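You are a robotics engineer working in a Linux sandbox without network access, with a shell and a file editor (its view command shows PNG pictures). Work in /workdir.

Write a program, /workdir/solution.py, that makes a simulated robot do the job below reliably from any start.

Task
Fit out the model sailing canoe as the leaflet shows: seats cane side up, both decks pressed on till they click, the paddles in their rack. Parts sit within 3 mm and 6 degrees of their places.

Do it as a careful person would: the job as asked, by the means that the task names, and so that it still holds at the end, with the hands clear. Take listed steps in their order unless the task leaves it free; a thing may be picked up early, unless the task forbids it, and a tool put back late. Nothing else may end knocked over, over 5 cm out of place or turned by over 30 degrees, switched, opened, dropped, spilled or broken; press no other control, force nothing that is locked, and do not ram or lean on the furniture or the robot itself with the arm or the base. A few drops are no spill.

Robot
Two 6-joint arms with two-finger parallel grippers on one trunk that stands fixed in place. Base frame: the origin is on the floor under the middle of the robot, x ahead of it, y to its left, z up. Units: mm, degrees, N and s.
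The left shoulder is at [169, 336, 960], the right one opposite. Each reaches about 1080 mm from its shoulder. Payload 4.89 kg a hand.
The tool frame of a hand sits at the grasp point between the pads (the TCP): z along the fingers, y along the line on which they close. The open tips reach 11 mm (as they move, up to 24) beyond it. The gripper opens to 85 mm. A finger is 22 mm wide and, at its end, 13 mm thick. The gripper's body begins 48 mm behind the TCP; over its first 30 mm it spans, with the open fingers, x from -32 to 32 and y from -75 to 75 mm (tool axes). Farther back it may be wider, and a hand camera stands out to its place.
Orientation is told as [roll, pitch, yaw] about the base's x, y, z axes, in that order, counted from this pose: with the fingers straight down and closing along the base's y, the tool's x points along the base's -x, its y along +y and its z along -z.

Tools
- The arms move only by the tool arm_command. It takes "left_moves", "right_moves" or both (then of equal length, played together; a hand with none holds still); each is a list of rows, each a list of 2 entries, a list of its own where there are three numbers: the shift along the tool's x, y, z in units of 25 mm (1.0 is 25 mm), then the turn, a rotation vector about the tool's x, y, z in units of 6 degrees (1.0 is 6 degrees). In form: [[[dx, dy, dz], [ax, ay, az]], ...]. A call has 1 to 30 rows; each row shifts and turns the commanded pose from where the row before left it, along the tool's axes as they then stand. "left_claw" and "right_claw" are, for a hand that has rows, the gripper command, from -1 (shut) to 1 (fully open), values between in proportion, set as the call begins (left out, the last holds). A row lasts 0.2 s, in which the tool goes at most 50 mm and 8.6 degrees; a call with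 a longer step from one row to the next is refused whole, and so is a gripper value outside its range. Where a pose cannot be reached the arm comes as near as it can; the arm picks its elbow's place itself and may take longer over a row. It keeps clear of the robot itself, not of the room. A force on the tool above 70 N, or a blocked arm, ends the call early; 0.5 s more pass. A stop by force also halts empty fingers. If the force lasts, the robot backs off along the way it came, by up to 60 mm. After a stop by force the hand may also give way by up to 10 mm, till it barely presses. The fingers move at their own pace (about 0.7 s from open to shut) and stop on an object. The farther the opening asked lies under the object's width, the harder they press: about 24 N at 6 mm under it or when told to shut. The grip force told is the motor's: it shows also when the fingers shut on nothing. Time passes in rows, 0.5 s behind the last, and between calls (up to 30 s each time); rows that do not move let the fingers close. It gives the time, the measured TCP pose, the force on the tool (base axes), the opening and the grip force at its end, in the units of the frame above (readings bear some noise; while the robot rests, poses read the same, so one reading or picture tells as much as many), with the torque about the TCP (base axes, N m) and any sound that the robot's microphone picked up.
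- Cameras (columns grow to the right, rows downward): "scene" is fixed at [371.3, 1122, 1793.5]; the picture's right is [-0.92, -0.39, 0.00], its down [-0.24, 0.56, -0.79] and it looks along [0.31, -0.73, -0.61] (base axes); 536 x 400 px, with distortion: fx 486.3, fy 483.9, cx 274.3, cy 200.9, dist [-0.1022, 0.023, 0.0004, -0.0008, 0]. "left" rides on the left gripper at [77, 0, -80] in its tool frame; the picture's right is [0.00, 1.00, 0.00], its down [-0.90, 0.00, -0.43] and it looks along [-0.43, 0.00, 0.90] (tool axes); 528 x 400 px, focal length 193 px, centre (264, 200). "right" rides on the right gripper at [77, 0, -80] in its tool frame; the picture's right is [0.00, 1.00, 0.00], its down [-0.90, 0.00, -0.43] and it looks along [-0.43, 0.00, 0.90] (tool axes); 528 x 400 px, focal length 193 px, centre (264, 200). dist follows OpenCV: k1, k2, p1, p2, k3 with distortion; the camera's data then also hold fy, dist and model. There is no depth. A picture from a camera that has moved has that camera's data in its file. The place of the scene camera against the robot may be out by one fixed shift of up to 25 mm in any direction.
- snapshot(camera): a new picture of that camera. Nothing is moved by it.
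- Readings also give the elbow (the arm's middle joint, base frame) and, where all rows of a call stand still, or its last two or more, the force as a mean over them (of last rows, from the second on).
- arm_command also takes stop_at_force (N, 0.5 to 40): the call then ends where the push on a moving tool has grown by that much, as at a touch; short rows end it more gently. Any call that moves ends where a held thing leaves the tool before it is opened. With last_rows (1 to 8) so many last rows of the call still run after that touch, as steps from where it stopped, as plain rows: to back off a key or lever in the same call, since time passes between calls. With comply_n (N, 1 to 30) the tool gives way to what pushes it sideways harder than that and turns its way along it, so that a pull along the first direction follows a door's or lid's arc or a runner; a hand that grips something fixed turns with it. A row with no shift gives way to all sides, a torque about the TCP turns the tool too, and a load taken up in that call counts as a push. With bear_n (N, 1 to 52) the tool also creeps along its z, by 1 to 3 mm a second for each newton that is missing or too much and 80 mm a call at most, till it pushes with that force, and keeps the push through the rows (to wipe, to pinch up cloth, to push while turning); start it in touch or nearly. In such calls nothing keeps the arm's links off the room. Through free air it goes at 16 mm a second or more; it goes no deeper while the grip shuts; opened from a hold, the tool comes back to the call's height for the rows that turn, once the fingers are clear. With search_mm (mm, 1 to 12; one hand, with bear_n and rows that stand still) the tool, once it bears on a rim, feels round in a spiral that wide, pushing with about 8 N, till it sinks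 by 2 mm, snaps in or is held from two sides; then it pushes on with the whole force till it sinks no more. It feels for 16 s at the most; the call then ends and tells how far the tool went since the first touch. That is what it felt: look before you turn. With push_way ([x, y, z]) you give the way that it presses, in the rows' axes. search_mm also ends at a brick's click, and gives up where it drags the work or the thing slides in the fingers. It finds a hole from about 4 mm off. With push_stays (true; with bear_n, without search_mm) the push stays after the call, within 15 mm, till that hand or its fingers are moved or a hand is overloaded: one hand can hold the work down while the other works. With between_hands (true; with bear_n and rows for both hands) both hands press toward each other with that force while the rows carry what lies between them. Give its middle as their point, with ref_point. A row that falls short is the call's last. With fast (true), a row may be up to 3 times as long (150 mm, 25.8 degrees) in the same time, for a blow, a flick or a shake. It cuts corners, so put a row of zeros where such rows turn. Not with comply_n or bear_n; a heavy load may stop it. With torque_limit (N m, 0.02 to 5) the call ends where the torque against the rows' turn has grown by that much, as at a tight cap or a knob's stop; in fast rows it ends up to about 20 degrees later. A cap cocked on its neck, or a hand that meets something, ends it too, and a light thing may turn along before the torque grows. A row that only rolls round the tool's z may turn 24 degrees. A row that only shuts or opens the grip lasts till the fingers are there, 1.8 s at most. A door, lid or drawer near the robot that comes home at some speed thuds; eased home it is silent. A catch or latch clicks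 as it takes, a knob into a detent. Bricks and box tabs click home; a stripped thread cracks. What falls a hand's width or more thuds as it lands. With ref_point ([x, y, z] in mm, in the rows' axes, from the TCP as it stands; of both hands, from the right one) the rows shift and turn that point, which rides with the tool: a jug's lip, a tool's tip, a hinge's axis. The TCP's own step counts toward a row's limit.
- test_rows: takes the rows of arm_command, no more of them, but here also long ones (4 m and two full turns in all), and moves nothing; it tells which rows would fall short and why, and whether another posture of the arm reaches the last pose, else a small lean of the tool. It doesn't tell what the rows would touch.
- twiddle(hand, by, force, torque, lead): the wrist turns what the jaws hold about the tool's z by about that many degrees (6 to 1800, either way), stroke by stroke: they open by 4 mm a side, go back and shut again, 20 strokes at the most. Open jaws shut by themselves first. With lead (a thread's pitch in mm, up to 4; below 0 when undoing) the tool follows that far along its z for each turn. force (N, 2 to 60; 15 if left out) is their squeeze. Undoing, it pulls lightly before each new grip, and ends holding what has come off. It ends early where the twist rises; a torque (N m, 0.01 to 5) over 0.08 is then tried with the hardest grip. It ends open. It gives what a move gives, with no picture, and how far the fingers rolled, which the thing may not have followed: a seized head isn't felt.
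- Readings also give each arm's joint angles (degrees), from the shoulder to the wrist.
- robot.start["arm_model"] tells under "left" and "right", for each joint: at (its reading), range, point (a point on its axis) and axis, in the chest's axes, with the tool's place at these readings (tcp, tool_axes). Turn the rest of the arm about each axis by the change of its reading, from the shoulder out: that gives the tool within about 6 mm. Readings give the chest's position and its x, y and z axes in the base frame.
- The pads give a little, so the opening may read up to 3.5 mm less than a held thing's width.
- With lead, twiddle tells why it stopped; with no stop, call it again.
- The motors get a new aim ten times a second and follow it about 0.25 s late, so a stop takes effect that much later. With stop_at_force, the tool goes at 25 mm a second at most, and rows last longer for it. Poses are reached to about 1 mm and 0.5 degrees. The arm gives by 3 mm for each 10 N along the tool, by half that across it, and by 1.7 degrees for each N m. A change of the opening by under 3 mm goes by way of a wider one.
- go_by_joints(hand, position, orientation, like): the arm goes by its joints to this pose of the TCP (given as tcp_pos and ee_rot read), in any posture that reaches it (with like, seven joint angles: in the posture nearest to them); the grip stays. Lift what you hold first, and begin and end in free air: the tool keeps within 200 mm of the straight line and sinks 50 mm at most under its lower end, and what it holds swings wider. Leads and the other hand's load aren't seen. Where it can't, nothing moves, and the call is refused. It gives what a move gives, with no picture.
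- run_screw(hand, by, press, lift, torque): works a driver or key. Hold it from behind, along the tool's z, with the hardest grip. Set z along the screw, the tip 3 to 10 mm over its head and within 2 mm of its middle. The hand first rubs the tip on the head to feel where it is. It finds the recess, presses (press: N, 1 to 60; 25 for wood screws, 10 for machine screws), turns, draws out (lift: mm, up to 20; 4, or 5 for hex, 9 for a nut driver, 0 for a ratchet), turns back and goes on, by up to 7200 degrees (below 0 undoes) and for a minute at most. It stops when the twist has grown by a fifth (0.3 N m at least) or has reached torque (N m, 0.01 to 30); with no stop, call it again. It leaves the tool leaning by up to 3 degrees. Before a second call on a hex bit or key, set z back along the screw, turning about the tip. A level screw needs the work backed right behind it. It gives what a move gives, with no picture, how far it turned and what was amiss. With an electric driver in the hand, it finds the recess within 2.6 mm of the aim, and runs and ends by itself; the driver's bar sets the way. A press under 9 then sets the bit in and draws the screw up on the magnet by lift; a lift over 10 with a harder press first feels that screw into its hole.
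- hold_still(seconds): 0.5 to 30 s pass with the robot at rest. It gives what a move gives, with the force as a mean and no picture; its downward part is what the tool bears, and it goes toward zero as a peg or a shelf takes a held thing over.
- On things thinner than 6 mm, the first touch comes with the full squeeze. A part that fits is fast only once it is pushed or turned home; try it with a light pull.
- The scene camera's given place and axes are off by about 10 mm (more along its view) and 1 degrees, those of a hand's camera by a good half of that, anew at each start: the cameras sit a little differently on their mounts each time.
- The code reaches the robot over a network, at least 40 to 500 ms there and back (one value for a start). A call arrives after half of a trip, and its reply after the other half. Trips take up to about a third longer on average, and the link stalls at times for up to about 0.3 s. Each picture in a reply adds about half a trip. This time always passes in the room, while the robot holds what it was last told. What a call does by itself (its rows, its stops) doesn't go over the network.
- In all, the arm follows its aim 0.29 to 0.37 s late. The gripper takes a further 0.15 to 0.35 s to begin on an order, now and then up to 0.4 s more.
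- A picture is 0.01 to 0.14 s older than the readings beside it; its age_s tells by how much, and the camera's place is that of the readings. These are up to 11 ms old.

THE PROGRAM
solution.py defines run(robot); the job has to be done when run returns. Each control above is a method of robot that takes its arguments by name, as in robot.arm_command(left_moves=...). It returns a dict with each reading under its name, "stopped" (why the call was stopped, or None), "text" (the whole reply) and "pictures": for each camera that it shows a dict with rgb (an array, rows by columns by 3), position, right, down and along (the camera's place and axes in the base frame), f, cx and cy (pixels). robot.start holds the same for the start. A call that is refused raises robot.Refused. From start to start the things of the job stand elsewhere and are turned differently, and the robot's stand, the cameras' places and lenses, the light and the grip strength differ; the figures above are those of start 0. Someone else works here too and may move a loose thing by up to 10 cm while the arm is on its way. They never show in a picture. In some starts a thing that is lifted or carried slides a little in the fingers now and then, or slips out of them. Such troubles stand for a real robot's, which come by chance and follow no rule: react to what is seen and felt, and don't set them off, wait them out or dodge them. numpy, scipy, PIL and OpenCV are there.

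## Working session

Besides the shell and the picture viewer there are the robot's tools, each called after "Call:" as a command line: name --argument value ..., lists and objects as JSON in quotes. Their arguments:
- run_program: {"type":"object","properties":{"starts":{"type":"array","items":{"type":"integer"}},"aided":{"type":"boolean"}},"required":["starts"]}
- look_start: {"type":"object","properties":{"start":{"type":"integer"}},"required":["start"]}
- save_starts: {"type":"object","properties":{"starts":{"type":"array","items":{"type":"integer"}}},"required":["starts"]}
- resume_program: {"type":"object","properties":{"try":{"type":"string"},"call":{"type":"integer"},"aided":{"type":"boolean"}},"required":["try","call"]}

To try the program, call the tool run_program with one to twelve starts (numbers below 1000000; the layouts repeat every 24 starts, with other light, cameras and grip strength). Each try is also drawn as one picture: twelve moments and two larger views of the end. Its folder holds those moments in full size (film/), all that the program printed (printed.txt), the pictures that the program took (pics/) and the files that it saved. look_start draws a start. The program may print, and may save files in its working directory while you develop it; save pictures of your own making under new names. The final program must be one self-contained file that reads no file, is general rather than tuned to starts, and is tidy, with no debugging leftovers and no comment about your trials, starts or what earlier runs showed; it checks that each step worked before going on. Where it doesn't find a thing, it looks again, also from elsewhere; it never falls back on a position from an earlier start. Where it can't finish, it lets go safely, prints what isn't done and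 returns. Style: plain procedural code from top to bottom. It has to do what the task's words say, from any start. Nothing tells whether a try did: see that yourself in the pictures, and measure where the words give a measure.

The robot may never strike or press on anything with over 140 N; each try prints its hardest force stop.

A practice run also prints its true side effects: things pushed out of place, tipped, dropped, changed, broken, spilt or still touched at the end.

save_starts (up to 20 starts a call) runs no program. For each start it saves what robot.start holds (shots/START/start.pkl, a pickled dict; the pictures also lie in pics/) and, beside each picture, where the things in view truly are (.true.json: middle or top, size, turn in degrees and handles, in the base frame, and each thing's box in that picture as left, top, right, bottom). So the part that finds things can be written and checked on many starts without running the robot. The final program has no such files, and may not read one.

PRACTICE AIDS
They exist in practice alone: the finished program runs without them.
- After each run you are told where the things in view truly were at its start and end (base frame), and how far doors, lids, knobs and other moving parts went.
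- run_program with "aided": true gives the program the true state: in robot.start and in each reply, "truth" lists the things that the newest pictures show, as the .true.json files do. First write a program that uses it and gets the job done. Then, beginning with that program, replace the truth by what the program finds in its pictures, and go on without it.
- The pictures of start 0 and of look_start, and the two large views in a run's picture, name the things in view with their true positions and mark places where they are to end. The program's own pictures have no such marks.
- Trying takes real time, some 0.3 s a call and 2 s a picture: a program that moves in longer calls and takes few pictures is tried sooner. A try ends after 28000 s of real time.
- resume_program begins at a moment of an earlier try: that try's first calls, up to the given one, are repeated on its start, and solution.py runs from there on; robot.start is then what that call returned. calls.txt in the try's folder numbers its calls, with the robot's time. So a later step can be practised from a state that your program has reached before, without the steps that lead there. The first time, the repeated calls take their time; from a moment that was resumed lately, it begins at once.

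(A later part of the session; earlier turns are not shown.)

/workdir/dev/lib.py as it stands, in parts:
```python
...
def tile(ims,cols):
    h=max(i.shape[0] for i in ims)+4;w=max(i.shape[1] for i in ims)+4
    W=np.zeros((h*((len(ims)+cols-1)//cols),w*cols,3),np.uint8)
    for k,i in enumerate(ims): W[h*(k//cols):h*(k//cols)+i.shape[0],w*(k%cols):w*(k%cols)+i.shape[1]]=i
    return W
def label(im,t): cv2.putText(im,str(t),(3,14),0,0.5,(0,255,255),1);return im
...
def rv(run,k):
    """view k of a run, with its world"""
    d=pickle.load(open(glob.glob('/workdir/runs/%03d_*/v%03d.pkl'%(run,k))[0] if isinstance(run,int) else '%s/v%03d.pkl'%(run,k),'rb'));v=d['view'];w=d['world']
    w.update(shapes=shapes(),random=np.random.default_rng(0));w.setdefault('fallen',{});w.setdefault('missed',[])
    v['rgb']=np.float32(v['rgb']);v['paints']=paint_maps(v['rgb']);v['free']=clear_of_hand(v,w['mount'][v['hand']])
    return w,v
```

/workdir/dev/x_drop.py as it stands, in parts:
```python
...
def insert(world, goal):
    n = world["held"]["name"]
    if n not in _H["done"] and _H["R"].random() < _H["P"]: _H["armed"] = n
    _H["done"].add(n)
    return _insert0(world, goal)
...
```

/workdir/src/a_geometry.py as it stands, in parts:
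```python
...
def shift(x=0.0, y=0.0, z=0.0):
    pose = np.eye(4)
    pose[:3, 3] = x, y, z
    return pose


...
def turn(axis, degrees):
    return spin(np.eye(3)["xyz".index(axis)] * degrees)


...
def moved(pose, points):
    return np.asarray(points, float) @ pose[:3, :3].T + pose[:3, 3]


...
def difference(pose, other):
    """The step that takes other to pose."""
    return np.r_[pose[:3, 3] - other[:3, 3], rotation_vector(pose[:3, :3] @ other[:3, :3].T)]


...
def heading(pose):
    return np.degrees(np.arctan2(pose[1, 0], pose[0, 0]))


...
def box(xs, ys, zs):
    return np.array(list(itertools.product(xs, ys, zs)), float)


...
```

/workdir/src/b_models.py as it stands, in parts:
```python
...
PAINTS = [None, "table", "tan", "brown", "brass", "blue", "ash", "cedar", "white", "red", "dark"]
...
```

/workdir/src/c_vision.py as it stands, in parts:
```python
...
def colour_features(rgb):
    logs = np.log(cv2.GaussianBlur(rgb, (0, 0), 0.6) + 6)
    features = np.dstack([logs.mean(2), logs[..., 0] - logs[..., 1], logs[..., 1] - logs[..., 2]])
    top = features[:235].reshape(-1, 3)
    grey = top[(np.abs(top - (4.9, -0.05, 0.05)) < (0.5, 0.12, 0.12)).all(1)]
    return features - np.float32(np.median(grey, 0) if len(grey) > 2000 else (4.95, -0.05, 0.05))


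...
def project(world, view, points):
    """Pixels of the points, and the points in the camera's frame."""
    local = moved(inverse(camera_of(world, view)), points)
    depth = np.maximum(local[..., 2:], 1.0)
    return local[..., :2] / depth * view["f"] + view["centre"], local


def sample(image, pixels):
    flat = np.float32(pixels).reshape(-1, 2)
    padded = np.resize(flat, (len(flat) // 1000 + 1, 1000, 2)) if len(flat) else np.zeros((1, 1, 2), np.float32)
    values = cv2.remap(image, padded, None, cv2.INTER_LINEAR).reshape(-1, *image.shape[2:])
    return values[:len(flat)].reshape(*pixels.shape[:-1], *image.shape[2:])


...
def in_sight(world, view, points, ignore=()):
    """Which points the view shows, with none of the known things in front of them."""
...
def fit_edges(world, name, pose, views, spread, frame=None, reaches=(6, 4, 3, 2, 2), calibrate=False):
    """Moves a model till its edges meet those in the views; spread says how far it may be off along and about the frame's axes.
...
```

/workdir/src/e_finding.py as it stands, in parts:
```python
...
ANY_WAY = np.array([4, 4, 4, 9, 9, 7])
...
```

```bash
cd /workdir/dev && export OMP_NUM_THREADS=1 OPENBLAS_NUM_THREADS=1 && cat > /tmp/q.py <<'E'
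import sys; sys.path.insert(0,'/workdir/dev')
from lib import *
for d,ks in (('024_start21',(22,23,25,27,29,31,33,35,38,41,44,47,50)),('024_start6',(22,23,25,27,29,31,33,35)),('023_start20',(123,124,146,149,152,223,226,229,299,300))):
  for k in ks:
    w,v=rv('/workdir/runs/'+d,k);H=w['poses']['hull']
    h,met=fit_edges(w,'hull',H,[v],[2,2,0.15,0.03,0.03,1.5])
    T=w['poses']['mast thwart']
    t,m2=fit_edges(w,'mast thwart',T,[v],[1,1,0.3,0.3,1,2],reaches=(3,2,2))
    print(d,k,difference(h@shift(y=-118),H@shift(y=-118)),'%.2f'%met,'| thwart',difference(t,T),'%.2f'%m2,'yaw rel hull %.2f tool %.2f'%((heading(t)-heading(h)+90)%180-90,(heading(v['tool'])-heading(h)+90)%180-90))
E
python3 /tmp/q.py
```

```text
024_start21 22 [ 0.25  0.11 -0.01  0.   -0.   -0.06] 0.87 | thwart [-0.36  0.07 -0.04  0.   -0.03  0.04] 0.81 yaw rel hull 0.16 tool 0.37
024_start21 23 [ 0.15  0.1  -0.01  0.   -0.   -0.03] 0.86 | thwart [ 0.05 -0.17  0.05 -0.   -0.45  0.04] 0.78 yaw rel hull 0.18 tool 0.33
024_start21 25 [ 0.19  0.24 -0.    0.   -0.   -0.11] 0.86 | thwart [-0.11  0.29  0.08  0.01 -1.3  -0.11] 0.73 yaw rel hull -0.10 tool 0.21
024_start21 27 [ 0.31  0.05 -0.01  0.    0.   -0.02] 0.87 | thwart [-0.03 -0.31  0.03 -0.   -0.13 -0.11] 0.69 yaw rel hull 0.02 tool 0.33
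024_start21 29 [ 0.26  0.07 -0.01  0.    0.   -0.03] 0.86 | thwart [ 0.27  0.22  0.14  0.   -1.24  0.07] 0.70 yaw rel hull 0.31 tool 0.44
024_start21 31 [ 0.45  0.23  0.01  0.   -0.   -0.11] 0.87 | thwart [ 0.03  0.36 -0.01 -0.    0.52  0.14] 0.63 yaw rel hull 0.12 tool 0.22
024_start21 33 [ 0.27  0.11 -0.01  0.    0.   -0.08] 0.86 | thwart [-0.05 -0.02  0.08 -0.   -0.58  0.1 ] 0.65 yaw rel hull 0.01 tool 0.08
024_start21 35 [ 0.36 -0.05  0.01  0.   -0.   -0.18] 0.86 | thwart [-0.12  0.06  0.13  0.   -1.39 -0.1 ] 0.66 yaw rel hull 0.04 tool 0.39
024_start21 38 [ 0.41 -0.1   0.01 -0.   -0.   -0.18] 0.88 | thwart [ 0.18  0.3   0.04  0.   -0.03 -0.03] 0.60 yaw rel hull 0.02 tool 0.38
024_start21 41 [-0.   -0.05  0.    0.   -0.   -0.1 ] 0.88 | thwart [-0.44 -0.28 -0.01 -0.   -0.06  0.15] 0.62 yaw rel hull 0.21 tool 0.31
024_start21 44 [ 0.05 -0.13  0.    0.   -0.   -0.14] 0.89 | thwart [ 0.16 -0.37  0.03 -0.   -0.14  0.16] 0.59 yaw rel hull 0.30 tool 0.35
024_start21 47 [ 0.21 -0.11 -0.    0.   -0.   -0.13] 0.87 | thwart [-0.33  0.14  0.06 -0.   -0.76  0.05] 0.73 yaw rel hull -0.28 tool -0.17
024_start21 50 [-0.12  0.06 -0.01  0.   -0.   -0.13] 0.87 | thwart [-0.49  0.14  0.02  0.   -0.41  0.07] 0.69 yaw rel hull -0.16 tool -0.07
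024_start6 22 [ 0.39  0.88  0.   -0.    0.    0.08] 0.79 | thwart [-0.01  0.56  0.01  0.   -0.3   0.2 ] 0.79 yaw rel hull 0.08 tool 0.07
024_start6 23 [ 0.76  0.52  0.03 -0.01  0.    0.05] 0.85 | thwart [-0.07 -0.2   0.04  0.   -0.4   0.19] 0.65 yaw rel hull 0.17 tool 0.11
024_start6 25 [ 0.58  0.69  0.01 -0.   -0.    0.06] 0.85 | thwart [-0.46 -0.18  0.01  0.   -0.43  0.13] 0.74 yaw rel hull -0.01 tool -0.11
024_start6 27 [ 0.48  0.49  0.03 -0.    0.   -0.  ] 0.85 | thwart [-0.02 -0.24  0.01 -0.01  0.02  0.1 ] 0.74 yaw rel hull 0.16 tool 0.06
024_start6 29 [ 0.39  0.59  0.02 -0.   -0.    0.02] 0.86 | thwart [-0.66  0.2  -0.05 -0.   -0.23  0.19] 0.67 yaw rel hull 0.10 tool -0.07
024_start6 31 [-0.01  0.5   0.03 -0.01  0.   -0.15] 0.81 | thwart [ 0.37  0.08  0.07  0.   -0.71  0.34] 0.61 yaw rel hull 0.31 tool -0.09
024_start6 33 [-0.29  0.35  0.02 -0.   -0.   -0.15] 0.84 | thwart [-0.26 -0.01 -0.01  0.    0.16  0.13] 0.60 yaw rel hull 0.19 tool 0.01
024_start6 35 [-0.07  0.44  0.03 -0.   -0.   -0.17] 0.85 | thwart [-0.02  0.35 -0.1   0.    1.57 -0.07] 0.55 yaw rel hull 0.21 tool 0.12
023_start20 123 [-0.    0.16 -0.02  0.    0.    0.02] 0.88 | thwart [0.07 0.05 0.01 0.01 0.25 0.16] 0.74 yaw rel hull -0.05 tool -0.24
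023_start20 124 [ 0.4  -0.16 -0.    0.   -0.   -0.09] 0.86 | thwart [-0.93  0.07 -0.1   0.   -0.26  0.79] 0.38 yaw rel hull 0.77 tool -0.13
023_start20 146 [ 0.61  0.34  0.01 -0.   -0.    0.02] 0.88 | thwart [-0.13 -0.38 -0.02  0.    0.1   0.02] 0.52 yaw rel hull -0.03 tool -0.44
023_start20 149 [ 0.09  0.52 -0.02  0.    0.    0.1 ] 0.90 | thwart [-0.01 -0.34 -0.01  0.    0.12  0.21] 0.57 yaw rel hull 0.11 tool -0.52
023_start20 152 [-0.02  0.73 -0.02  0.    0.    0.09] 0.88 | thwart [ 0.01  0.44 -0.01  0.    0.05  0.24] 0.61 yaw rel hull 0.14 tool -0.51
023_start20 223 [ 0.49 -0.14 -0.    0.   -0.   -0.06] 0.88 | thwart [ 0.21  0.02  0.02  0.01 -0.23 -0.34] 0.67 yaw rel hull -0.41 tool -0.36
023_start20 226 [ 0.26  0.05 -0.01  0.   -0.   -0.07] 0.87 | thwart [-0.36  0.07 -0.04  0.   -0.06 -0.25] 0.63 yaw rel hull -0.39 tool -0.45
023_start20 229 [ 0.62 -0.01 -0.01  0.    0.   -0.07] 0.88 | thwart [ 0.17 -0.23  0.03  0.01 -0.2   0.02] 0.66 yaw rel hull 0.39 tool 0.05
023_start20 299 [ 0.42 -0.18  0.03 -0.    0.   -0.01] 0.77 | thwart [ 0.2  -0.49  0.05 -0.   -0.25  0.27] 0.77 yaw rel hull 0.30 tool -0.31
023_start20 300 [ 0.42 -0.25 -0.01  0.   -0.   -0.05] 0.88 | thwart [-0.22 -0.39 -0.02  0.    0.01  0.05] 0.71 yaw rel hull 0.14 tool -0.27
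```

```bash
cd /workdir && cat src/c_vision.py
```

```text
# ---------------------------------------------------------------- pictures

# Paint, then mean and spread of lightness, red over green and green over blue: logarithms, against the table.
PALETTE = [
    ("table", (-0.1, 0.0, 0.0), (0.25, 0.018, 0.028)),
    ("tan", (0.12, 0.17, 0.42), (0.14, 0.035, 0.1)),
    ("tan", (-0.15, 0.14, 0.28), (0.26, 0.04, 0.08)),
    ("tan", (0.2, 0.08, 0.42), (0.14, 0.04, 0.1)),
    ("tan", (0.0, 0.18, 0.6), (0.15, 0.04, 0.12)),
    ("brown", (-1.35, 0.3, 0.12), (0.3, 0.14, 0.14)),
    ("brown", (-0.85, 0.41, 0.24), (0.22, 0.06, 0.06)),
    ("brown", (-0.6, 0.27, 0.09), (0.22, 0.06, 0.045)),
    ("brown", (-0.15, 0.13, 0.02), (0.22, 0.04, 0.025)),
    ("brass", (-0.3, 0.24, 0.85), (0.35, 0.08, 0.2)),
    ("brass", (-1.5, 0.53, 1.0), (0.3, 0.08, 0.3)),
    ("blue", (-0.38, -0.21, -0.25), (0.28, 0.045, 0.045)),
    ("ash", (-0.45, 0.3, 0.42), (0.28, 0.055, 0.13)),
    ("cedar", (-0.15, 0.37, 0.47), (0.17, 0.06, 0.13)),
    ("cedar", (-0.63, 0.52, 0.65), (0.27, 0.08, 0.15)),
    ("white", (0.3, 0.05, 0.05), (0.1, 0.02, 0.035)),
    ("white", (0.1, 0.07, 0.11), (0.18, 0.02, 0.035)),
    ("red", (-0.75, 0.9, 0.1), (0.22, 0.2, 0.1)),
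    ("dark", (-1.9, 0.15, 0.05), (0.4, 0.2, 0.2)),
]
# Whatever is light takes on the hull's colour in its shade.
SHADED = [(paint, (-0.4, 0.27, 0.4), (0.25, 0.035, 0.06)) for paint in ("tan", "white")]


def colour_features(rgb):
    logs = np.log(cv2.GaussianBlur(rgb, (0, 0), 0.6) + 6)
    features = np.dstack([logs.mean(2), logs[..., 0] - logs[..., 1], logs[..., 1] - logs[..., 2]])
    top = features[:235].reshape(-1, 3)
    grey = top[(np.abs(top - (4.9, -0.05, 0.05)) < (0.5, 0.12, 0.12)).all(1)]
    return features - np.float32(np.median(grey, 0) if len(grey) > 2000 else (4.95, -0.05, 0.05))


def paint_maps(rgb, backdrop=None):
    """For each paint, how likely each pixel is to show it rather than the table or the backdrop's paint, from 0 to 255."""
    features = colour_features(rgb)
    maps = np.zeros((len(PAINTS), *rgb.shape[:2]), np.float32)
    for paint, mean, spread in PALETTE + SHADED * (backdrop is not None):
        maps[PAINTS.index(paint)] += np.exp(-(((features - np.float32(mean)) / np.float32(spread)) ** 2).sum(2) / 2)
    behind = maps[PAINTS.index("table")]
    if backdrop is not None:
        behind = behind + np.max([one * cv2.dilate(np.uint8(backdrop == index), np.ones((5, 5))) for index, one in enumerate(maps)], 0)
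    return np.uint8(255 * maps / (maps + behind + 0.03))


def camera_of(world, view):
    return view["told"] @ world["mount"][view["hand"]]


def project(world, view, points):
    """Pixels of the points, and the points in the camera's frame."""
    local = moved(inverse(camera_of(world, view)), points)
    depth = np.maximum(local[..., 2:], 1.0)
    return local[..., :2] / depth * view["f"] + view["centre"], local


def sample(image, pixels):
    flat = np.float32(pixels).reshape(-1, 2)
    padded = np.resize(flat, (len(flat) // 1000 + 1, 1000, 2)) if len(flat) else np.zeros((1, 1, 2), np.float32)
    values = cv2.remap(image, padded, None, cv2.INTER_LINEAR).reshape(-1, *image.shape[2:])
    return values[:len(flat)].reshape(*pixels.shape[:-1], *image.shape[2:])


def clear_of_hand(view, mount):
    """A mask of the pixels that the hand's own fingers leave free."""
    mask = np.ones(view["rgb"].shape[:2], np.float32)
    to_camera = inverse(view["told"] @ mount) @ view["tool"]
    for middle, half in zip(*gripper_boxes(view["gap"])):
        if middle[2] > -90:
            local = moved(to_camera, middle + (half + 0.7) * box((-1, 1), (-1, 1), (-1, 1)))
            pixels = local[:, :2] / np.maximum(local[:, 2:], 5) * view["f"] + view["centre"]
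            cv2.fillConvexPoly(mask, cv2.convexHull(pixels.round().astype(np.int32)), 0)
    mask[:3], mask[-3:], mask[:, :3], mask[:, -3:] = 0, 0, 0, 0
    return mask


def in_sight(world, view, points, ignore=()):
    """Which points the view shows, with none of the known things in front of them."""
    pixels, local = project(world, view, points)
    seen = (local[:, 2] > 20) & (sample(view["free"], pixels) > 0.99)
    eye = camera_of(world, view)[:3, 3]
    for name, pose in world["poses"].items():
        if name not in ignore and seen.any():
            seen[seen] = ~hidden_by(world["shapes"][name], pose, eye, points[seen])
    return seen


def visible_edges(world, view, name, pose):
    """The edge samples of a thing that a view shows, and which of them are on its outline."""
    shape, eye = world["shapes"][name], camera_of(world, view)[:3, 3]
    edges = shape["edges"]
    rays = unit(moved(inverse(pose), eye) - edges[:, :3])
    left, right = (rays * edges[:, 6:9]).sum(1), (rays * edges[:, 9:12]).sum(1)
    outline = (left > 0) != (right > 0)
    facing = np.minimum(left, right)
    keep = outline | (edges[:, 13] == 0) & (facing > 0.25) | (edges[:, 13] == 2) & (facing > 0.3)
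    points = moved(pose, edges[keep, :3])
    keep[keep] = in_sight(world, view, points, [name]) & ~hidden_by(shape, pose, eye, points)
    edges = edges.copy()
    edges[(right > 0) & (left <= 0), 3:6] *= -1
    outward = unit(np.cross(edges[:, 3:6], rays))
    corner = (edges[:, 6:9] + edges[:, 9:12]) / (1.001 + (edges[:, 6:9] * edges[:, 9:12]).sum(1, keepdims=True))
    edges[:, :3] += shape["bevel"] * (np.where(outline[:, None], outward, unit(corner)) - corner)
    return edges[keep], (outline | (edges[:, 13] == 2))[keep]


def match_edges(world, view, pose, edges, outline, reach):
    """Looks across each edge sample for the edge in the picture: offset in pixels, weight, pixels per mm."""
    points = moved(pose, edges[:, :3])
    pixels, local = project(world, view, points)
    along = unit(project(world, view, moved(pose, edges[:, :3] + 0.1 * edges[:, 3:6]))[0] - pixels)
    across = np.c_[-along[:, 1], along[:, 0]]
    steps = np.arange(-reach - 2, reach + 2.1, 0.5)
    spots = pixels[:, None] + steps[:, None] * across[:, None]
    colours = sum(sample(view["rgb"], spots + side * along[:, None]) for side in (-0.8, 0, 0.8)) / 3
    slope = np.linalg.norm(colours[:, 5:-3] - colours[:, 3:-5], axis=2)
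    before = np.linalg.norm(colours[:, 4:-4] - colours[:, 2:-6], axis=2)
    after = np.linalg.norm(colours[:, 6:-2] - colours[:, 4:-4], axis=2)
    paint = np.zeros(spots.shape[:2])
    for index in np.unique(edges[:, 12]).astype(int):
        paint[edges[:, 12] == index] = sample(view["paints"][index], spots[edges[:, 12] == index]) / 255
    inside, outside = paint[:, :-8], paint[:, 8:]
    belief = np.where(outline[:, None], (0.25 + 0.75 * inside) * (1 - 0.6 * outside), 0.1 + 0.3 * np.maximum(inside, outside))
    worth = (slope >= before) * (slope > after) * belief * slope / (slope + 12)
    best = (worth * np.exp(-(steps[4:-4] / reach) ** 2)).argmax(1)
    rows = np.arange(len(best))
    low, middle, high = before[rows, best], slope[rows, best], after[rows, best]
    offset = steps[4:-4][best] + 0.25 * (high - low) / np.maximum(2 * middle - low - high, 1e-6)
    lever = np.c_[across, -(across * local[:, :2]).sum(1) / local[:, 2]] * view["f"] / local[:, 2:]
    weight = worth[rows, best]
    return np.where(weight > 0, offset, 0), weight, lever @ camera_of(world, view)[:3, :3].T, points


def fit_edges(world, name, pose, views, spread, frame=None, reaches=(6, 4, 3, 2, 2), calibrate=False):
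    """Moves a model till its edges meet those in the views; spread says how far it may be off along and about the frame's axes.

    With calibrate, the cameras' mounts are fitted too. Returns the pose and the share of edges that were met.
    """
    guess, hands = pose, list(world["mount"]) if calibrate else []
    frame = shift(*pose[:3, 3]) if frame is None else frame
    in_frame = np.kron(np.eye(2), frame[:3, :3].T)
    in_frame[:3, 3:] = frame[:3, :3].T @ np.radians(np.cross(np.eye(3), frame[:3, 3] - pose[:3, 3])).T
    stiffness = in_frame.T @ np.diag(1 / np.square(spread)) @ in_frame
    mount_stiffness = 1 / np.square([6, 6, 8, 0.7, 0.7, 0.7])
    for reach in reaches:
        rows, offsets, weights, outlines = [], [], [], []
        for view in views:
            edges, outline = visible_edges(world, view, name, pose)
            offset, weight, lever, points = match_edges(world, view, pose, edges, outline, reach)
            row = np.zeros((len(points), 6 + 6 * len(hands)))
            row[:, :6] = np.c_[lever, np.radians(np.cross(points - pose[:3, 3], lever))]
            if calibrate:
                camera, column = camera_of(world, view), 6 + 6 * hands.index(view["hand"])
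                row[:, column:column + 6] = -np.c_[lever @ camera[:3, :3],
                                                   np.radians(np.cross(points - camera[:3, 3], lever)) @ camera[:3, :3]]
            rows.append(row), offsets.append(offset), weights.append(weight), outlines.append(outline)
        rows, offsets, weights = np.vstack(rows), np.concatenate(offsets), np.concatenate(weights)
        prior = np.zeros((rows.shape[1],) * 2)
        prior[:6, :6] = stiffness
        prior[6:, 6:] = np.diag(np.tile(mount_stiffness, len(hands)))
        drift = np.concatenate([difference(pose, guess), *(difference(world["mount"][hand], np.eye(4)) for hand in hands)])
        step = np.zeros(len(drift))
        for scale in (reach / 2, reach / 3, reach / 4, reach / 5):
            weighted = rows.T * weights / (1 + ((offsets - rows @ step) / scale) ** 2)
            step = np.linalg.solve(weighted @ rows + prior, weighted @ offsets - prior @ drift)
        pose = nudged(pose, step[:6])
        for index, hand in enumerate(hands, 1):
            world["mount"][hand] = world["mount"][hand] @ nudged(np.eye(4), step[6 * index:6 * index + 6])
    met = (np.exp(-((offsets - rows @ step) / 0.8) ** 2) * np.minimum(weights / 0.15, 1))[np.concatenate(outlines)]
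    return pose, met.sum() / (len(met) + 5)


def silhouettes(world, view, names):
    """The outline in the view and the paint of each solid of those things, the lowest first."""
    found = []
    for name in names:
        shape = world["shapes"][name]
        corners = moved(world["poses"][name], shape["corners"])
        pixels, local = project(world, view, corners)
        found += [(corners[solid, 2].mean(), cv2.convexHull(pixels[solid].round().astype(np.int32)), paint)
                  for solid, paint in zip(shape["solids"], shape["paints"]) if local[solid, 2].min() > 5]
    return [one[1:] for one in sorted(found, key=lambda one: one[0])]


def colour_evidence(world, name, view, behind):
    """Paint maps running from -128 to 127, and 0 where the hand or one of the known things may be in the way.

    A fallen part may lie anywhere, so for it a paint counts only where the things behind don't explain it.
    """
    mask, paints, others = np.int8(view["free"]), view["paints"], [other for other in world["poses"] if other != name]
    for outline, _ in silhouettes(world, view, [other for other in others if other not in behind]):
        cv2.fillConvexPoly(mask, outline, 0)
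        cv2.polylines(mask, [outline], True, 0, 2)
    if name in world["fallen"]:
        backdrop = np.zeros(mask.shape, np.uint8)
        for outline, paint in silhouettes(world, view, [other for other in others if other in behind]):
            cv2.fillConvexPoly(backdrop, outline, paint)
        paints = paint_maps(view["rgb"], backdrop)
    return mask * (paints - 128).view(np.int8), mask


def colour_scores(world, name, poses, views, evidence):
    """How well each pose covers the thing's paint and leaves none of it just outside: 1 at best, poor where it would be hidden."""
    if len(poses) > 500:
        return np.concatenate([colour_scores(world, name, half, views, evidence) for half in np.array_split(poses, 2)])
    faces, edges = world["shapes"][name]["few faces"], world["shapes"][name]["few edges"]
    points = np.vstack([faces[:, :3], halo_of(edges)])
    points, paints = np.float32(np.c_[points, np.ones(len(points))].T), np.r_[faces[:, 7], edges[:, 12]].astype(int)
    middles = poses[:, :3] @ np.r_[world["shapes"][name]["middle"], 1]
    total, seen, faces_seen = np.zeros((3, len(poses)))
    for view, (maps, mask) in zip(views, evidence):
        pixels, local = project(world, view, middles)
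        margin = world["shapes"][name]["radius"] * view["f"] / np.maximum(local[:, 2:], 1)
        shown = (np.abs(pixels - view["centre"]) < view["centre"] + margin).all(1) & (local[:, 2] > 20)
        relative = inverse(camera_of(world, view)) @ poses[shown]
        eyes = -np.einsum("nji,nj->ni", relative[:, :3, :3], relative[:, :3, 3])
        area = np.maximum(eyes @ faces[:, 3:6].T - (faces[:, :3] * faces[:, 3:6]).sum(1), 0)
        left, right = (eyes @ normal.T > (edges[:, :3] * normal).sum(1) for normal in (edges[:, 6:9], edges[:, 9:12]))
        halo = left != right
        weights = np.c_[area * (0.65 / (area.sum(1, keepdims=True) + 1e-6)), halo * (-0.35 / (halo.sum(1, keepdims=True) + 1e-6))]
        x, y, z = (np.float32(relative[:, axis]) @ points for axis in range(3))
        scale = np.float32(view["f"]) / np.maximum(z, 1)
        columns = np.clip(x * scale + np.float32(view["centre"][0] + 0.5), 0, mask.shape[1] - 1).astype(np.int32)
        rows = np.clip(y * scale + np.float32(view["centre"][1] + 0.5), 0, mask.shape[0] - 1).astype(np.int32)
        spots = rows * mask.shape[1] + columns
        total[shown] += (weights * maps.take(spots + paints * mask.size)).sum(1) / 127
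        weights = np.abs(weights) * mask.take(spots)
        seen[shown] += weights.sum(1)
        faces_seen[shown] += weights[:, :len(faces)].sum(1)
    enough = min(len(views), 3)
    return (total - np.maximum(0.25 * enough - faces_seen, 0)) / (0.8 * seen + 0.2 * enough)


def scattered(world, poses, spread, frame=None):
    """Each pose with a random step along and about the frame's axes; without one, about the pose's own origin."""
    steps = np.tile(np.eye(4), (len(poses), 1, 1))
    frames = steps.copy()
    frames[:, :3, 3] = poses[:, :3, 3]
    frames = frames if frame is None else frame
    steps[:, :3, 3] = world["random"].normal(size=(len(poses), 3)) * spread[:3]
    steps[:, :3, :3] = Rotation.from_rotvec(world["random"].normal(size=(len(poses), 3)) * spread[3:], degrees=True).as_matrix()
    return frames @ steps @ inverse(frames) @ poses


def best_distinct(poses, scores, count, distance, angle):
    chosen, scores = [], scores.copy()
    while len(chosen) < count and np.isfinite(scores).any():
        best = poses[scores.argmax()]
        chosen.append(best)
        aligned = (poses[:, :3, :3] * best[:3, :3]).sum((1, 2)) > 1 + 2 * np.cos(np.radians(angle))
        scores[aligned & (np.linalg.norm(poses[:, :3, 3] - best[:3, 3], axis=1) < distance)] = -np.inf
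    return np.array(chosen)


def main_paint(shape):
    """The paint that covers most of a shape, and points on its faces of that paint."""
    paint = np.bincount(shape["few faces"][:, 7].astype(int)).argmax()
    return paint, shape["few faces"][shape["few faces"][:, 7] == paint, :3]


def seeds_in_space(world, name, views, evidence, count=20000):
    """Poses of any kind, near where a part has fallen, that put some face of it on a spot that the views show in its paint."""
    random, shape = world["random"], world["shapes"][name]
    paint, faces = main_paint(shape)
    spots = np.r_[moved(world["fallen"][name], shape["middle"])[:2], world["table"]] + np.c_[
        random.normal(0, 50 + shape["radius"] / 2, (400000, 2)), np.abs(random.normal(0, 70, 400000))]
    votes = sum(sample(np.float32(maps[paint]), project(world, view, spots)[0]) for view, (maps, _) in zip(views, evidence))
    spots = thinned(spots[np.argsort(-votes)[:300]], 5.0)
    poses = np.tile(np.eye(4), (count, 1, 1))
    poses[:, :3, :3] = Rotation.from_quat(random.normal(size=(count, 4))).as_matrix()
    poses[:, :3, 3] = random.choice(spots, count) - np.einsum("nij,nj->ni", poses[:, :3, :3], random.choice(faces, count))
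    return poses[poses[:, 2, 3] + (poses[:, 2, :3] @ shape["corners"].T).min(1) > world["table"] - 8]


def seeds_on_paint(world, name, stances, views, evidence, count=4000):
    """Random poses, each in one of the stances over the table, that put some face of the thing on a patch of its paint."""
    random, shape = world["random"], world["shapes"][name]
    paint, faces = main_paint(shape)
    rays, eyes, chances = [], [], []
    for view, (maps, _) in zip(views, evidence):
        camera = camera_of(world, view)
        mask = cv2.morphologyEx(np.uint8(maps[paint] > 38), cv2.MORPH_OPEN, np.ones((2, 2)))
        _, patches, statistics, _ = cv2.connectedComponentsWithStats(mask)
        pixels = np.argwhere(mask)[:, ::-1]
        rays.append(np.c_[(pixels - view["centre"]) / view["f"], np.ones(len(pixels))] @ camera[:3, :3].T)
        eyes.append(np.tile(camera[:3, 3], (len(pixels), 1)))
        chances.append(1 / np.maximum(statistics[patches[mask > 0], cv2.CC_STAT_AREA], 0.15 * shape["radius"] ** 2))
    rays, eyes, chances = np.vstack(rays), np.vstack(eyes), np.concatenate(chances)
    rays /= np.minimum(rays[:, 2:], -0.05)
    on_table = (eyes + rays * (world["table"] - eyes[:, 2:]))[:, :2]
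    chances *= ((on_table > WORK_AREA[0]) & (on_table < WORK_AREA[1] + (2 * shape["radius"], 0))).all(1)
    if not chances.any():
        return np.zeros((0, 4, 4))
    chosen = random.choice(len(rays), count, p=chances / chances.sum())
    poses = np.tile(shift(z=world["table"]), (count, 1, 1))
    poses[:, :3, :3] = Rotation.from_euler("z", random.uniform(0, 2 * np.pi, (count, 1))).as_matrix()
    poses = poses @ random.choice(stances, count)
    spots = np.einsum("nij,nj->ni", poses[:, :3, :3], random.choice(faces, count)) + poses[:, :3, 3]
    poses[:, :2, 3] += (eyes[chosen] + rays[chosen] * (spots[:, 2:] - eyes[chosen, 2:]) - spots)[:, :2]
    return poses[((poses[:, :2, 3] > WORK_AREA[0]) & (poses[:, :2, 3] < WORK_AREA[1])).all(1)]


def refined(world, name, pose, views, evidence, spread, frame=None):
    """A find: the pose fitted by its edges, the share of edges met, and its colour score."""
    reaches = (10, 7, 4, 3, 2) if world["shapes"][name]["radius"] > 140 else (4, 3, 2, 2)
    pose, met = fit_edges(world, name, pose, views, spread, frame, reaches)
    return pose, met, colour_scores(world, name, pose[None], views, evidence)[0]


def merit(found):
    return found[1] + found[2]


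def search(world, name, seeds, views, evidence, spread, frame=None, keep=(16, 4)):
    """Improves the most promising seeds by colour, then by edges, and returns the best find."""
    if not len(seeds):
        return np.eye(4), 0.0, 0.0
    poses, scores = seeds, colour_scores(world, name, seeds, views, evidence)
    for count, scales in zip(keep, ((1, 1, 1, 0.7, 0.7, 0.5), (0.7, 0.5, 0.5, 0.35, 0.35, 0.25, 0.25, 0.15))):
        poses = best_distinct(poses, scores, count, world["shapes"][name]["radius"] / 4, 20)
        for scale in scales:
            tries = scattered(world, np.repeat(poses, 30, 0), scale * np.array(spread), frame)
            tries[::30] = poses
            scores = colour_scores(world, name, tries, views, evidence).reshape(-1, 30)
            poses, scores = tries[np.arange(len(poses)) * 30 + scores.argmax(1)], scores.max(1)
    return max((refined(world, name, pose, views, evidence, spread, frame) for pose in poses[scores >= scores.max() - 0.2]), key=merit)
```

```bash
cd /workdir/dev && export OMP_NUM_THREADS=1 OPENBLAS_NUM_THREADS=1 && cat g1.py; cat > /tmp/q.py <<'E'
import sys; sys.path.insert(0,'/workdir/dev')
from lib import *
ims=[]
for d,ks,p in (('023_start16',(74,75,76,85,86,87),(711,-138,805)),('023_start11',(33,34,35),(707,14,791))):
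  for k in ks:
    w,v=rv('/workdir/runs/'+d,k);S=3
    c=project(w,v,np.array(p,float))[0]
    im=cv2.resize(np.uint8(np.clip(255*(v['rgb']/200)**0.8,0,255))[...,::-1],None,fx=S,fy=S,interpolation=cv2.INTER_CUBIC)
    ims.append(label(cv2.getRectSubPix(im,(150*S,120*S),(float((c[0]+.5)*S),float((c[1]+.5)*S))),k))
cv2.imwrite('/tmp/a.png',tile(ims,3))
E
python3 /tmp/q.py
```

```text
# g1.py run start name worldk k... : search for a fallen part in dumped views
from lib import *
d='/workdir/runs/%03d_start%s'%(int(sys.argv[1]),sys.argv[2]);n=sys.argv[3];w,_=rv(d,int(sys.argv[4]))
V=[rv(d,int(k))[1] for k in sys.argv[5:]];w['poses'].pop(n,None);w['held']=None;w['fallen'].setdefault(n,shift(*map(float,os.environ.get('AT','0 0 0').split())))
for s in range(int(os.environ.get('K',3))):
    w['random']=np.random.default_rng(s);t=time.time();f=find(w,n,V)
    print(moved(f[0],w['shapes'][n]['middle']),f[0][2,:3],'met %.2f col %.2f  %.0fs'%(*f[1:],time.time()-t))
E_=evidence_for(w,n,V);p=np.bincount(w['shapes'][n]['few faces'][:,7].astype(int)).argmax()
ims=[draw(w,v,{n:f[0]},1,None) for v in V[:3]]+[cv2.cvtColor(np.uint8(e[0][p].astype(int)+128),cv2.COLOR_GRAY2BGR) for e in E_[:3]]
cv2.imwrite('/tmp/a.png',tile(ims,3))
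```

View /tmp/a.png

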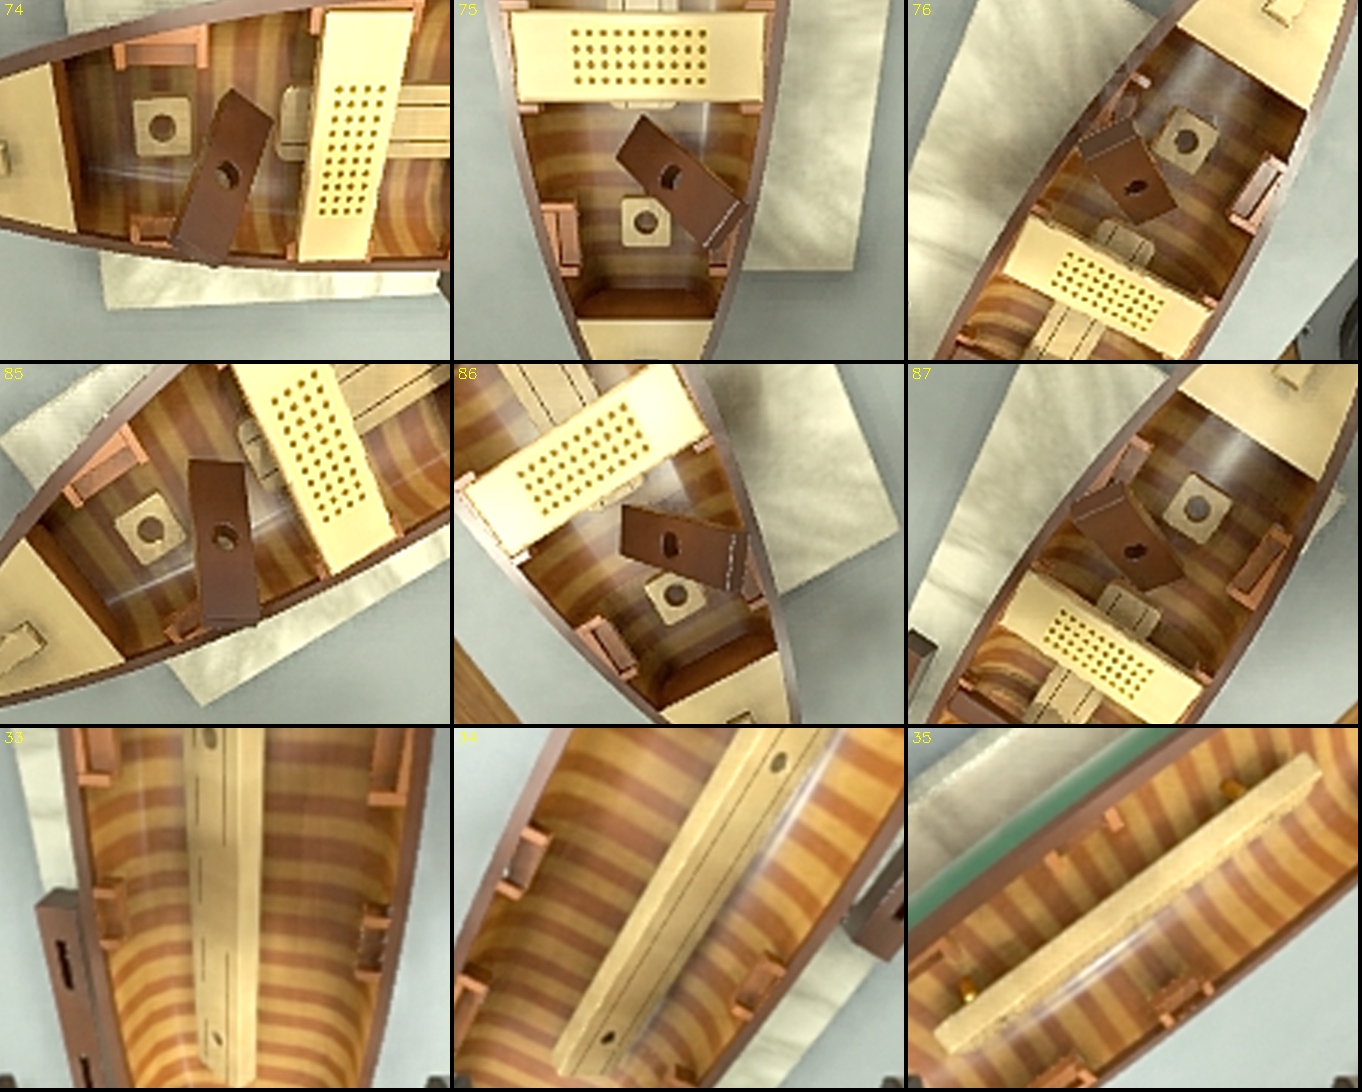

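```bash
cd /workdir/dev && export OMP_NUM_THREADS=1 OPENBLAS_NUM_THREADS=1 && python3 g1.py 23 16 "mast thwart" 76 74 75 76 66 67 68 69 70 71 72 73
```

```text
[ 718.56 -156.32  801.82] [ 0.93 -0.34  0.14] met 0.44 col 0.25  14s
[ 718.38 -160.95  794.59] [ 0.83 -0.56  0.09] met 0.45 col 0.30  15s
[ 717.61 -157.58  797.56] [ 0.93 -0.35  0.13] met 0.44 col 0.27  14s
```

View /tmp/a.png

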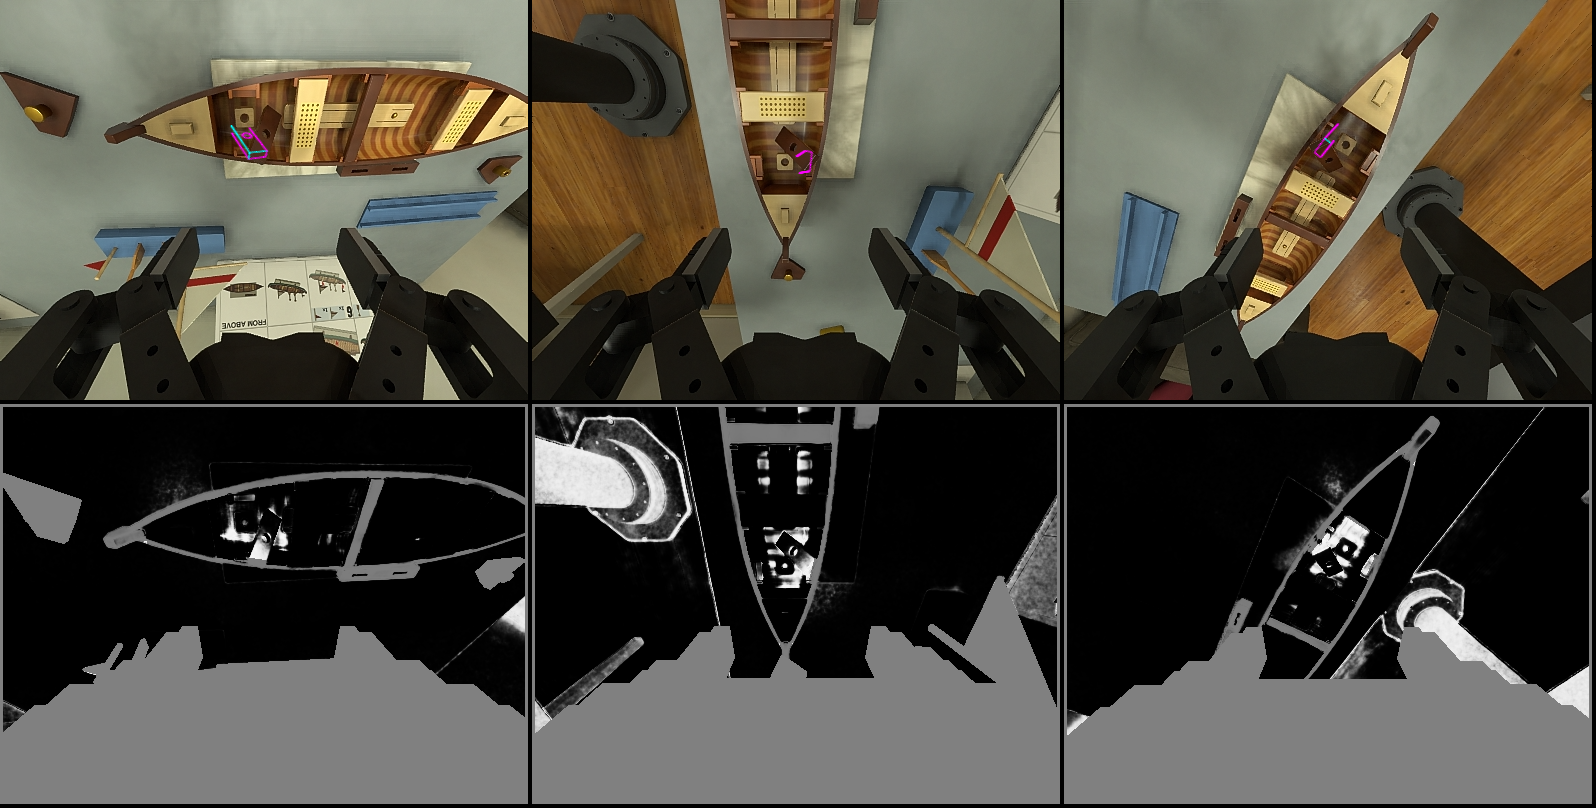

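```bash
cd /workdir/dev && export OMP_NUM_THREADS=1 OPENBLAS_NUM_THREADS=1 && cat > /tmp/q.py <<'E'
import sys; sys.path.insert(0,'/workdir/dev')
from lib import *
d='/workdir/runs/023_start16'
w,_=rv(d,76);n='mast thwart';V=[rv(d,k)[1] for k in (74,75,76,85,86,87)];w['poses'].pop(n,None);w['held']=None
best=None
for yaw in range(-180,180,10):
  for p in (-48,48):
    T=shift(711,-138,805)@turn('z',yaw)@turn('y',p)
    r=fit_edges(w,n,T,V,ANY_WAY,reaches=(6,4,3,2,2))
    if best is None or r[1]>best[1]: best=r
T=best[0];print(T,best[1]);pickle.dump(T,open('/tmp/T16.pkl','wb'))
P=moved(T,box(np.linspace(-27,27,20),(-8,-6,6,8),[4*np.sign(T[2,2])]))
for v in V:
    f=sample(colour_features(v['rgb']),project(w,v,P)[0]);print('thwart',np.percentile(f,[10,50,90],axis=0).T.ravel())
# interior of the hull in many starts
A=[]
for dd in sorted(glob.glob('/workdir/runs/02[1-3]_start*')):
  for k in range(8,16):
    try: w2,v=rv(dd,k);w3,_=rv(dd,17)
    except Exception: continue
    if 'hull' not in w3['poses']: continue
    w3['poses']={'hull':w3['poses']['hull']};H=w3['poses']['hull']
    F=w3['shapes']['hull']['faces'];F=F[F[:,7]==PAINTS.index('cedar')][::3];Q=moved(H,F[:,:3]+F[:,3:6]*0.5)
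    s=in_sight(w3,v,Q)
    A.append(np.c_[sample(colour_features(v['rgb']),project(w3,v,Q[s])[0]),F[s,:3]])
A=np.vstack(A);pickle.dump(A,open('/tmp/A.pkl','wb'))
for lo,hi in ((-150,-100),(-100,-50),(-50,50),(50,100),(100,150)):
    m=(A[:,4]>lo)&(A[:,4]<hi);print(lo,hi,m.sum(),np.percentile(A[m,:3],[5,25,50,75,95],axis=0).T.ravel())
im=np.zeros((500,1500,3),np.uint8)
TH=np.vstack([sample(colour_features(v['rgb']),project(w,v,P)[0]) for v in V])
for j,(lo,hi) in enumerate(((-2.5,-1.2),(-1.2,-0.8),(-0.8,-0.4))):
    for D,c in ((A[::3],(90,90,90)),(TH,(0,0,255))):
        for f in D[(D[:,0]>lo)&(D[:,0]<hi)]:
            x,y=int(f[1]*500),int(500-f[2]*400)
            if 0<=x<500 and 0<=y<500: im[y,x+500*j]=np.minimum(255,im[y,x+500*j].astype(int)+c)
cv2.imwrite('/tmp/a.png',im)
E
python3 /tmp/q.py
```

```text
[[   0.56    0.54   -0.63  710.69]
 [  -0.38    0.84    0.39 -138.55]
 [   0.74    0.02    0.68  805.39]
 [   0.      0.      0.      1.  ]] 0.6644435778045817
thwart [-1.42 -1.05 -0.96  0.46  0.55  0.65  0.25  0.41  0.61]
thwart [-1.42 -1.03 -0.94  0.5   0.58  0.65  0.32  0.44  0.64]
thwart [-1.47 -1.27 -1.15  0.55  0.6   0.66  0.58  0.64  0.78]
thwart [-1.42 -1.04 -0.92  0.43  0.53  0.67  0.19  0.39  0.66]
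thwart [-1.32 -1.14 -0.99  0.52  0.59  0.66  0.36  0.52  0.64]
thwart [-1.59 -1.33 -1.14  0.53  0.59  0.67  0.49  0.62  0.79]
-150 -100 5087 [-1.97 -1.06 -0.75 -0.49 -0.2   0.24  0.37  0.44  0.51  0.67  0.14  0.34  0.47  0.56  0.71]
-100 -50 10607 [-0.87 -0.46 -0.27 -0.12  0.03  0.29  0.36  0.41  0.48  0.57  0.23  0.43  0.52  0.6   0.74]
-50 50 30374 [-0.8  -0.39 -0.21 -0.04  0.11  0.28  0.36  0.42  0.5   0.59  0.28  0.45  0.56  0.63  0.8 ]
50 100 10392 [-0.78 -0.41 -0.24 -0.06  0.13  0.26  0.35  0.42  0.51  0.59  0.19  0.42  0.56  0.64  0.79]
100 150 6731 [-1.32 -0.81 -0.53 -0.31 -0.02  0.24  0.37  0.44  0.52  0.62  0.14  0.39  0.53  0.63  0.76]
```

View /tmp/a.png

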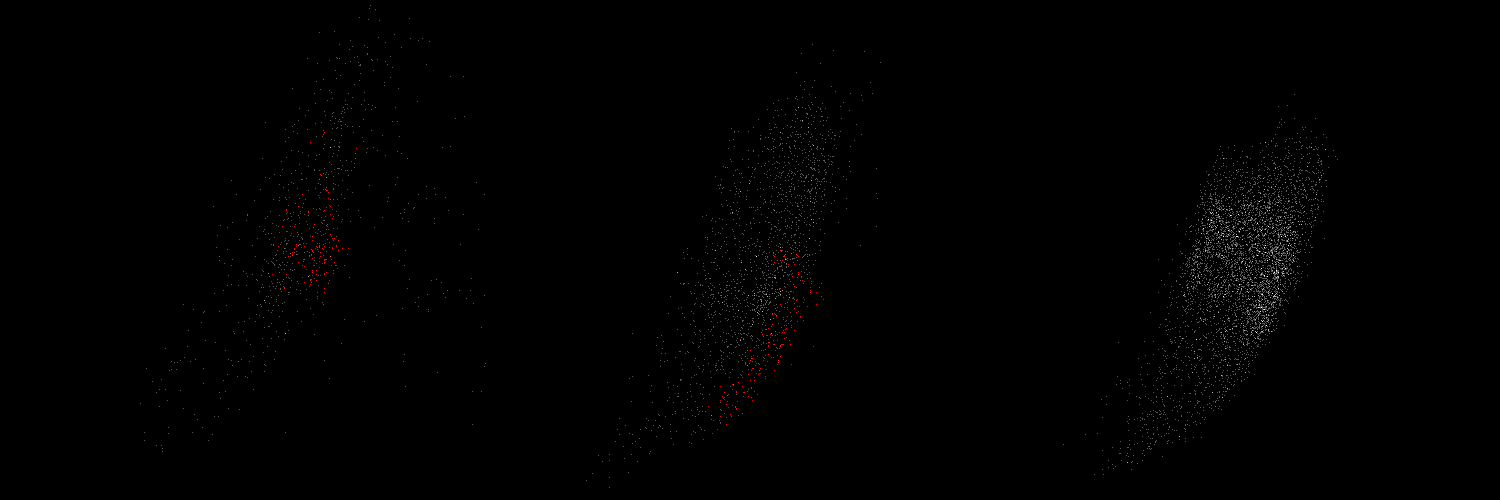

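```bash
cd /workdir && export OMP_NUM_THREADS=1 OPENBLAS_NUM_THREADS=1 && cp -r src old/src_023 && python3 - <<'E'
import sys; sys.path.insert(0,'dev'); from ed import sub
sub('c_vision.py',('''# Whatever is light takes on the hull's colour in its shade.
SHADED = [(paint, (-0.4, 0.27, 0.4), (0.25, 0.035, 0.06)) for paint in ("tan", "white")]
''','''# In the shade of the hull, things take on its colour.
SHADED = [
    ("tan", (-0.4, 0.27, 0.4), (0.25, 0.035, 0.06)),
    ("white", (-0.4, 0.27, 0.4), (0.25, 0.035, 0.06)),
    ("brown", (-1.05, 0.55, 0.38), (0.16, 0.05, 0.1)),
    ("brown", (-1.3, 0.6, 0.6), (0.16, 0.05, 0.1)),
    ("cedar", (-0.85, 0.34, 0.33), (0.35, 0.06, 0.12)),
]
'''))
E
cd dev; python3 g1.py 23 16 "mast thwart" 76 74 75 76 66 67 68 69 70 71 72 73; K=2 python3 g1.py 23 16 "mast thwart" 87 85 86 87 77 78 79 80 81 82 83 84
```

```text
[ 710.69 -138.    802.33] [-0.8   0.4  -0.46] met 0.54 col 0.38  19s
[ 710.51 -138.65  805.89] [-0.74 -0.   -0.67] met 0.70 col 0.39  19s
[ 710.52 -138.65  805.92] [-0.74 -0.   -0.67] met 0.70 col 0.39  19s
[ 709.25 -137.38  809.66] [-0.71  0.35 -0.61] met 0.57 col 0.48  17s
[ 709.2  -137.31  809.7 ] [-0.71  0.34 -0.62] met 0.57 col 0.49  18s
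```

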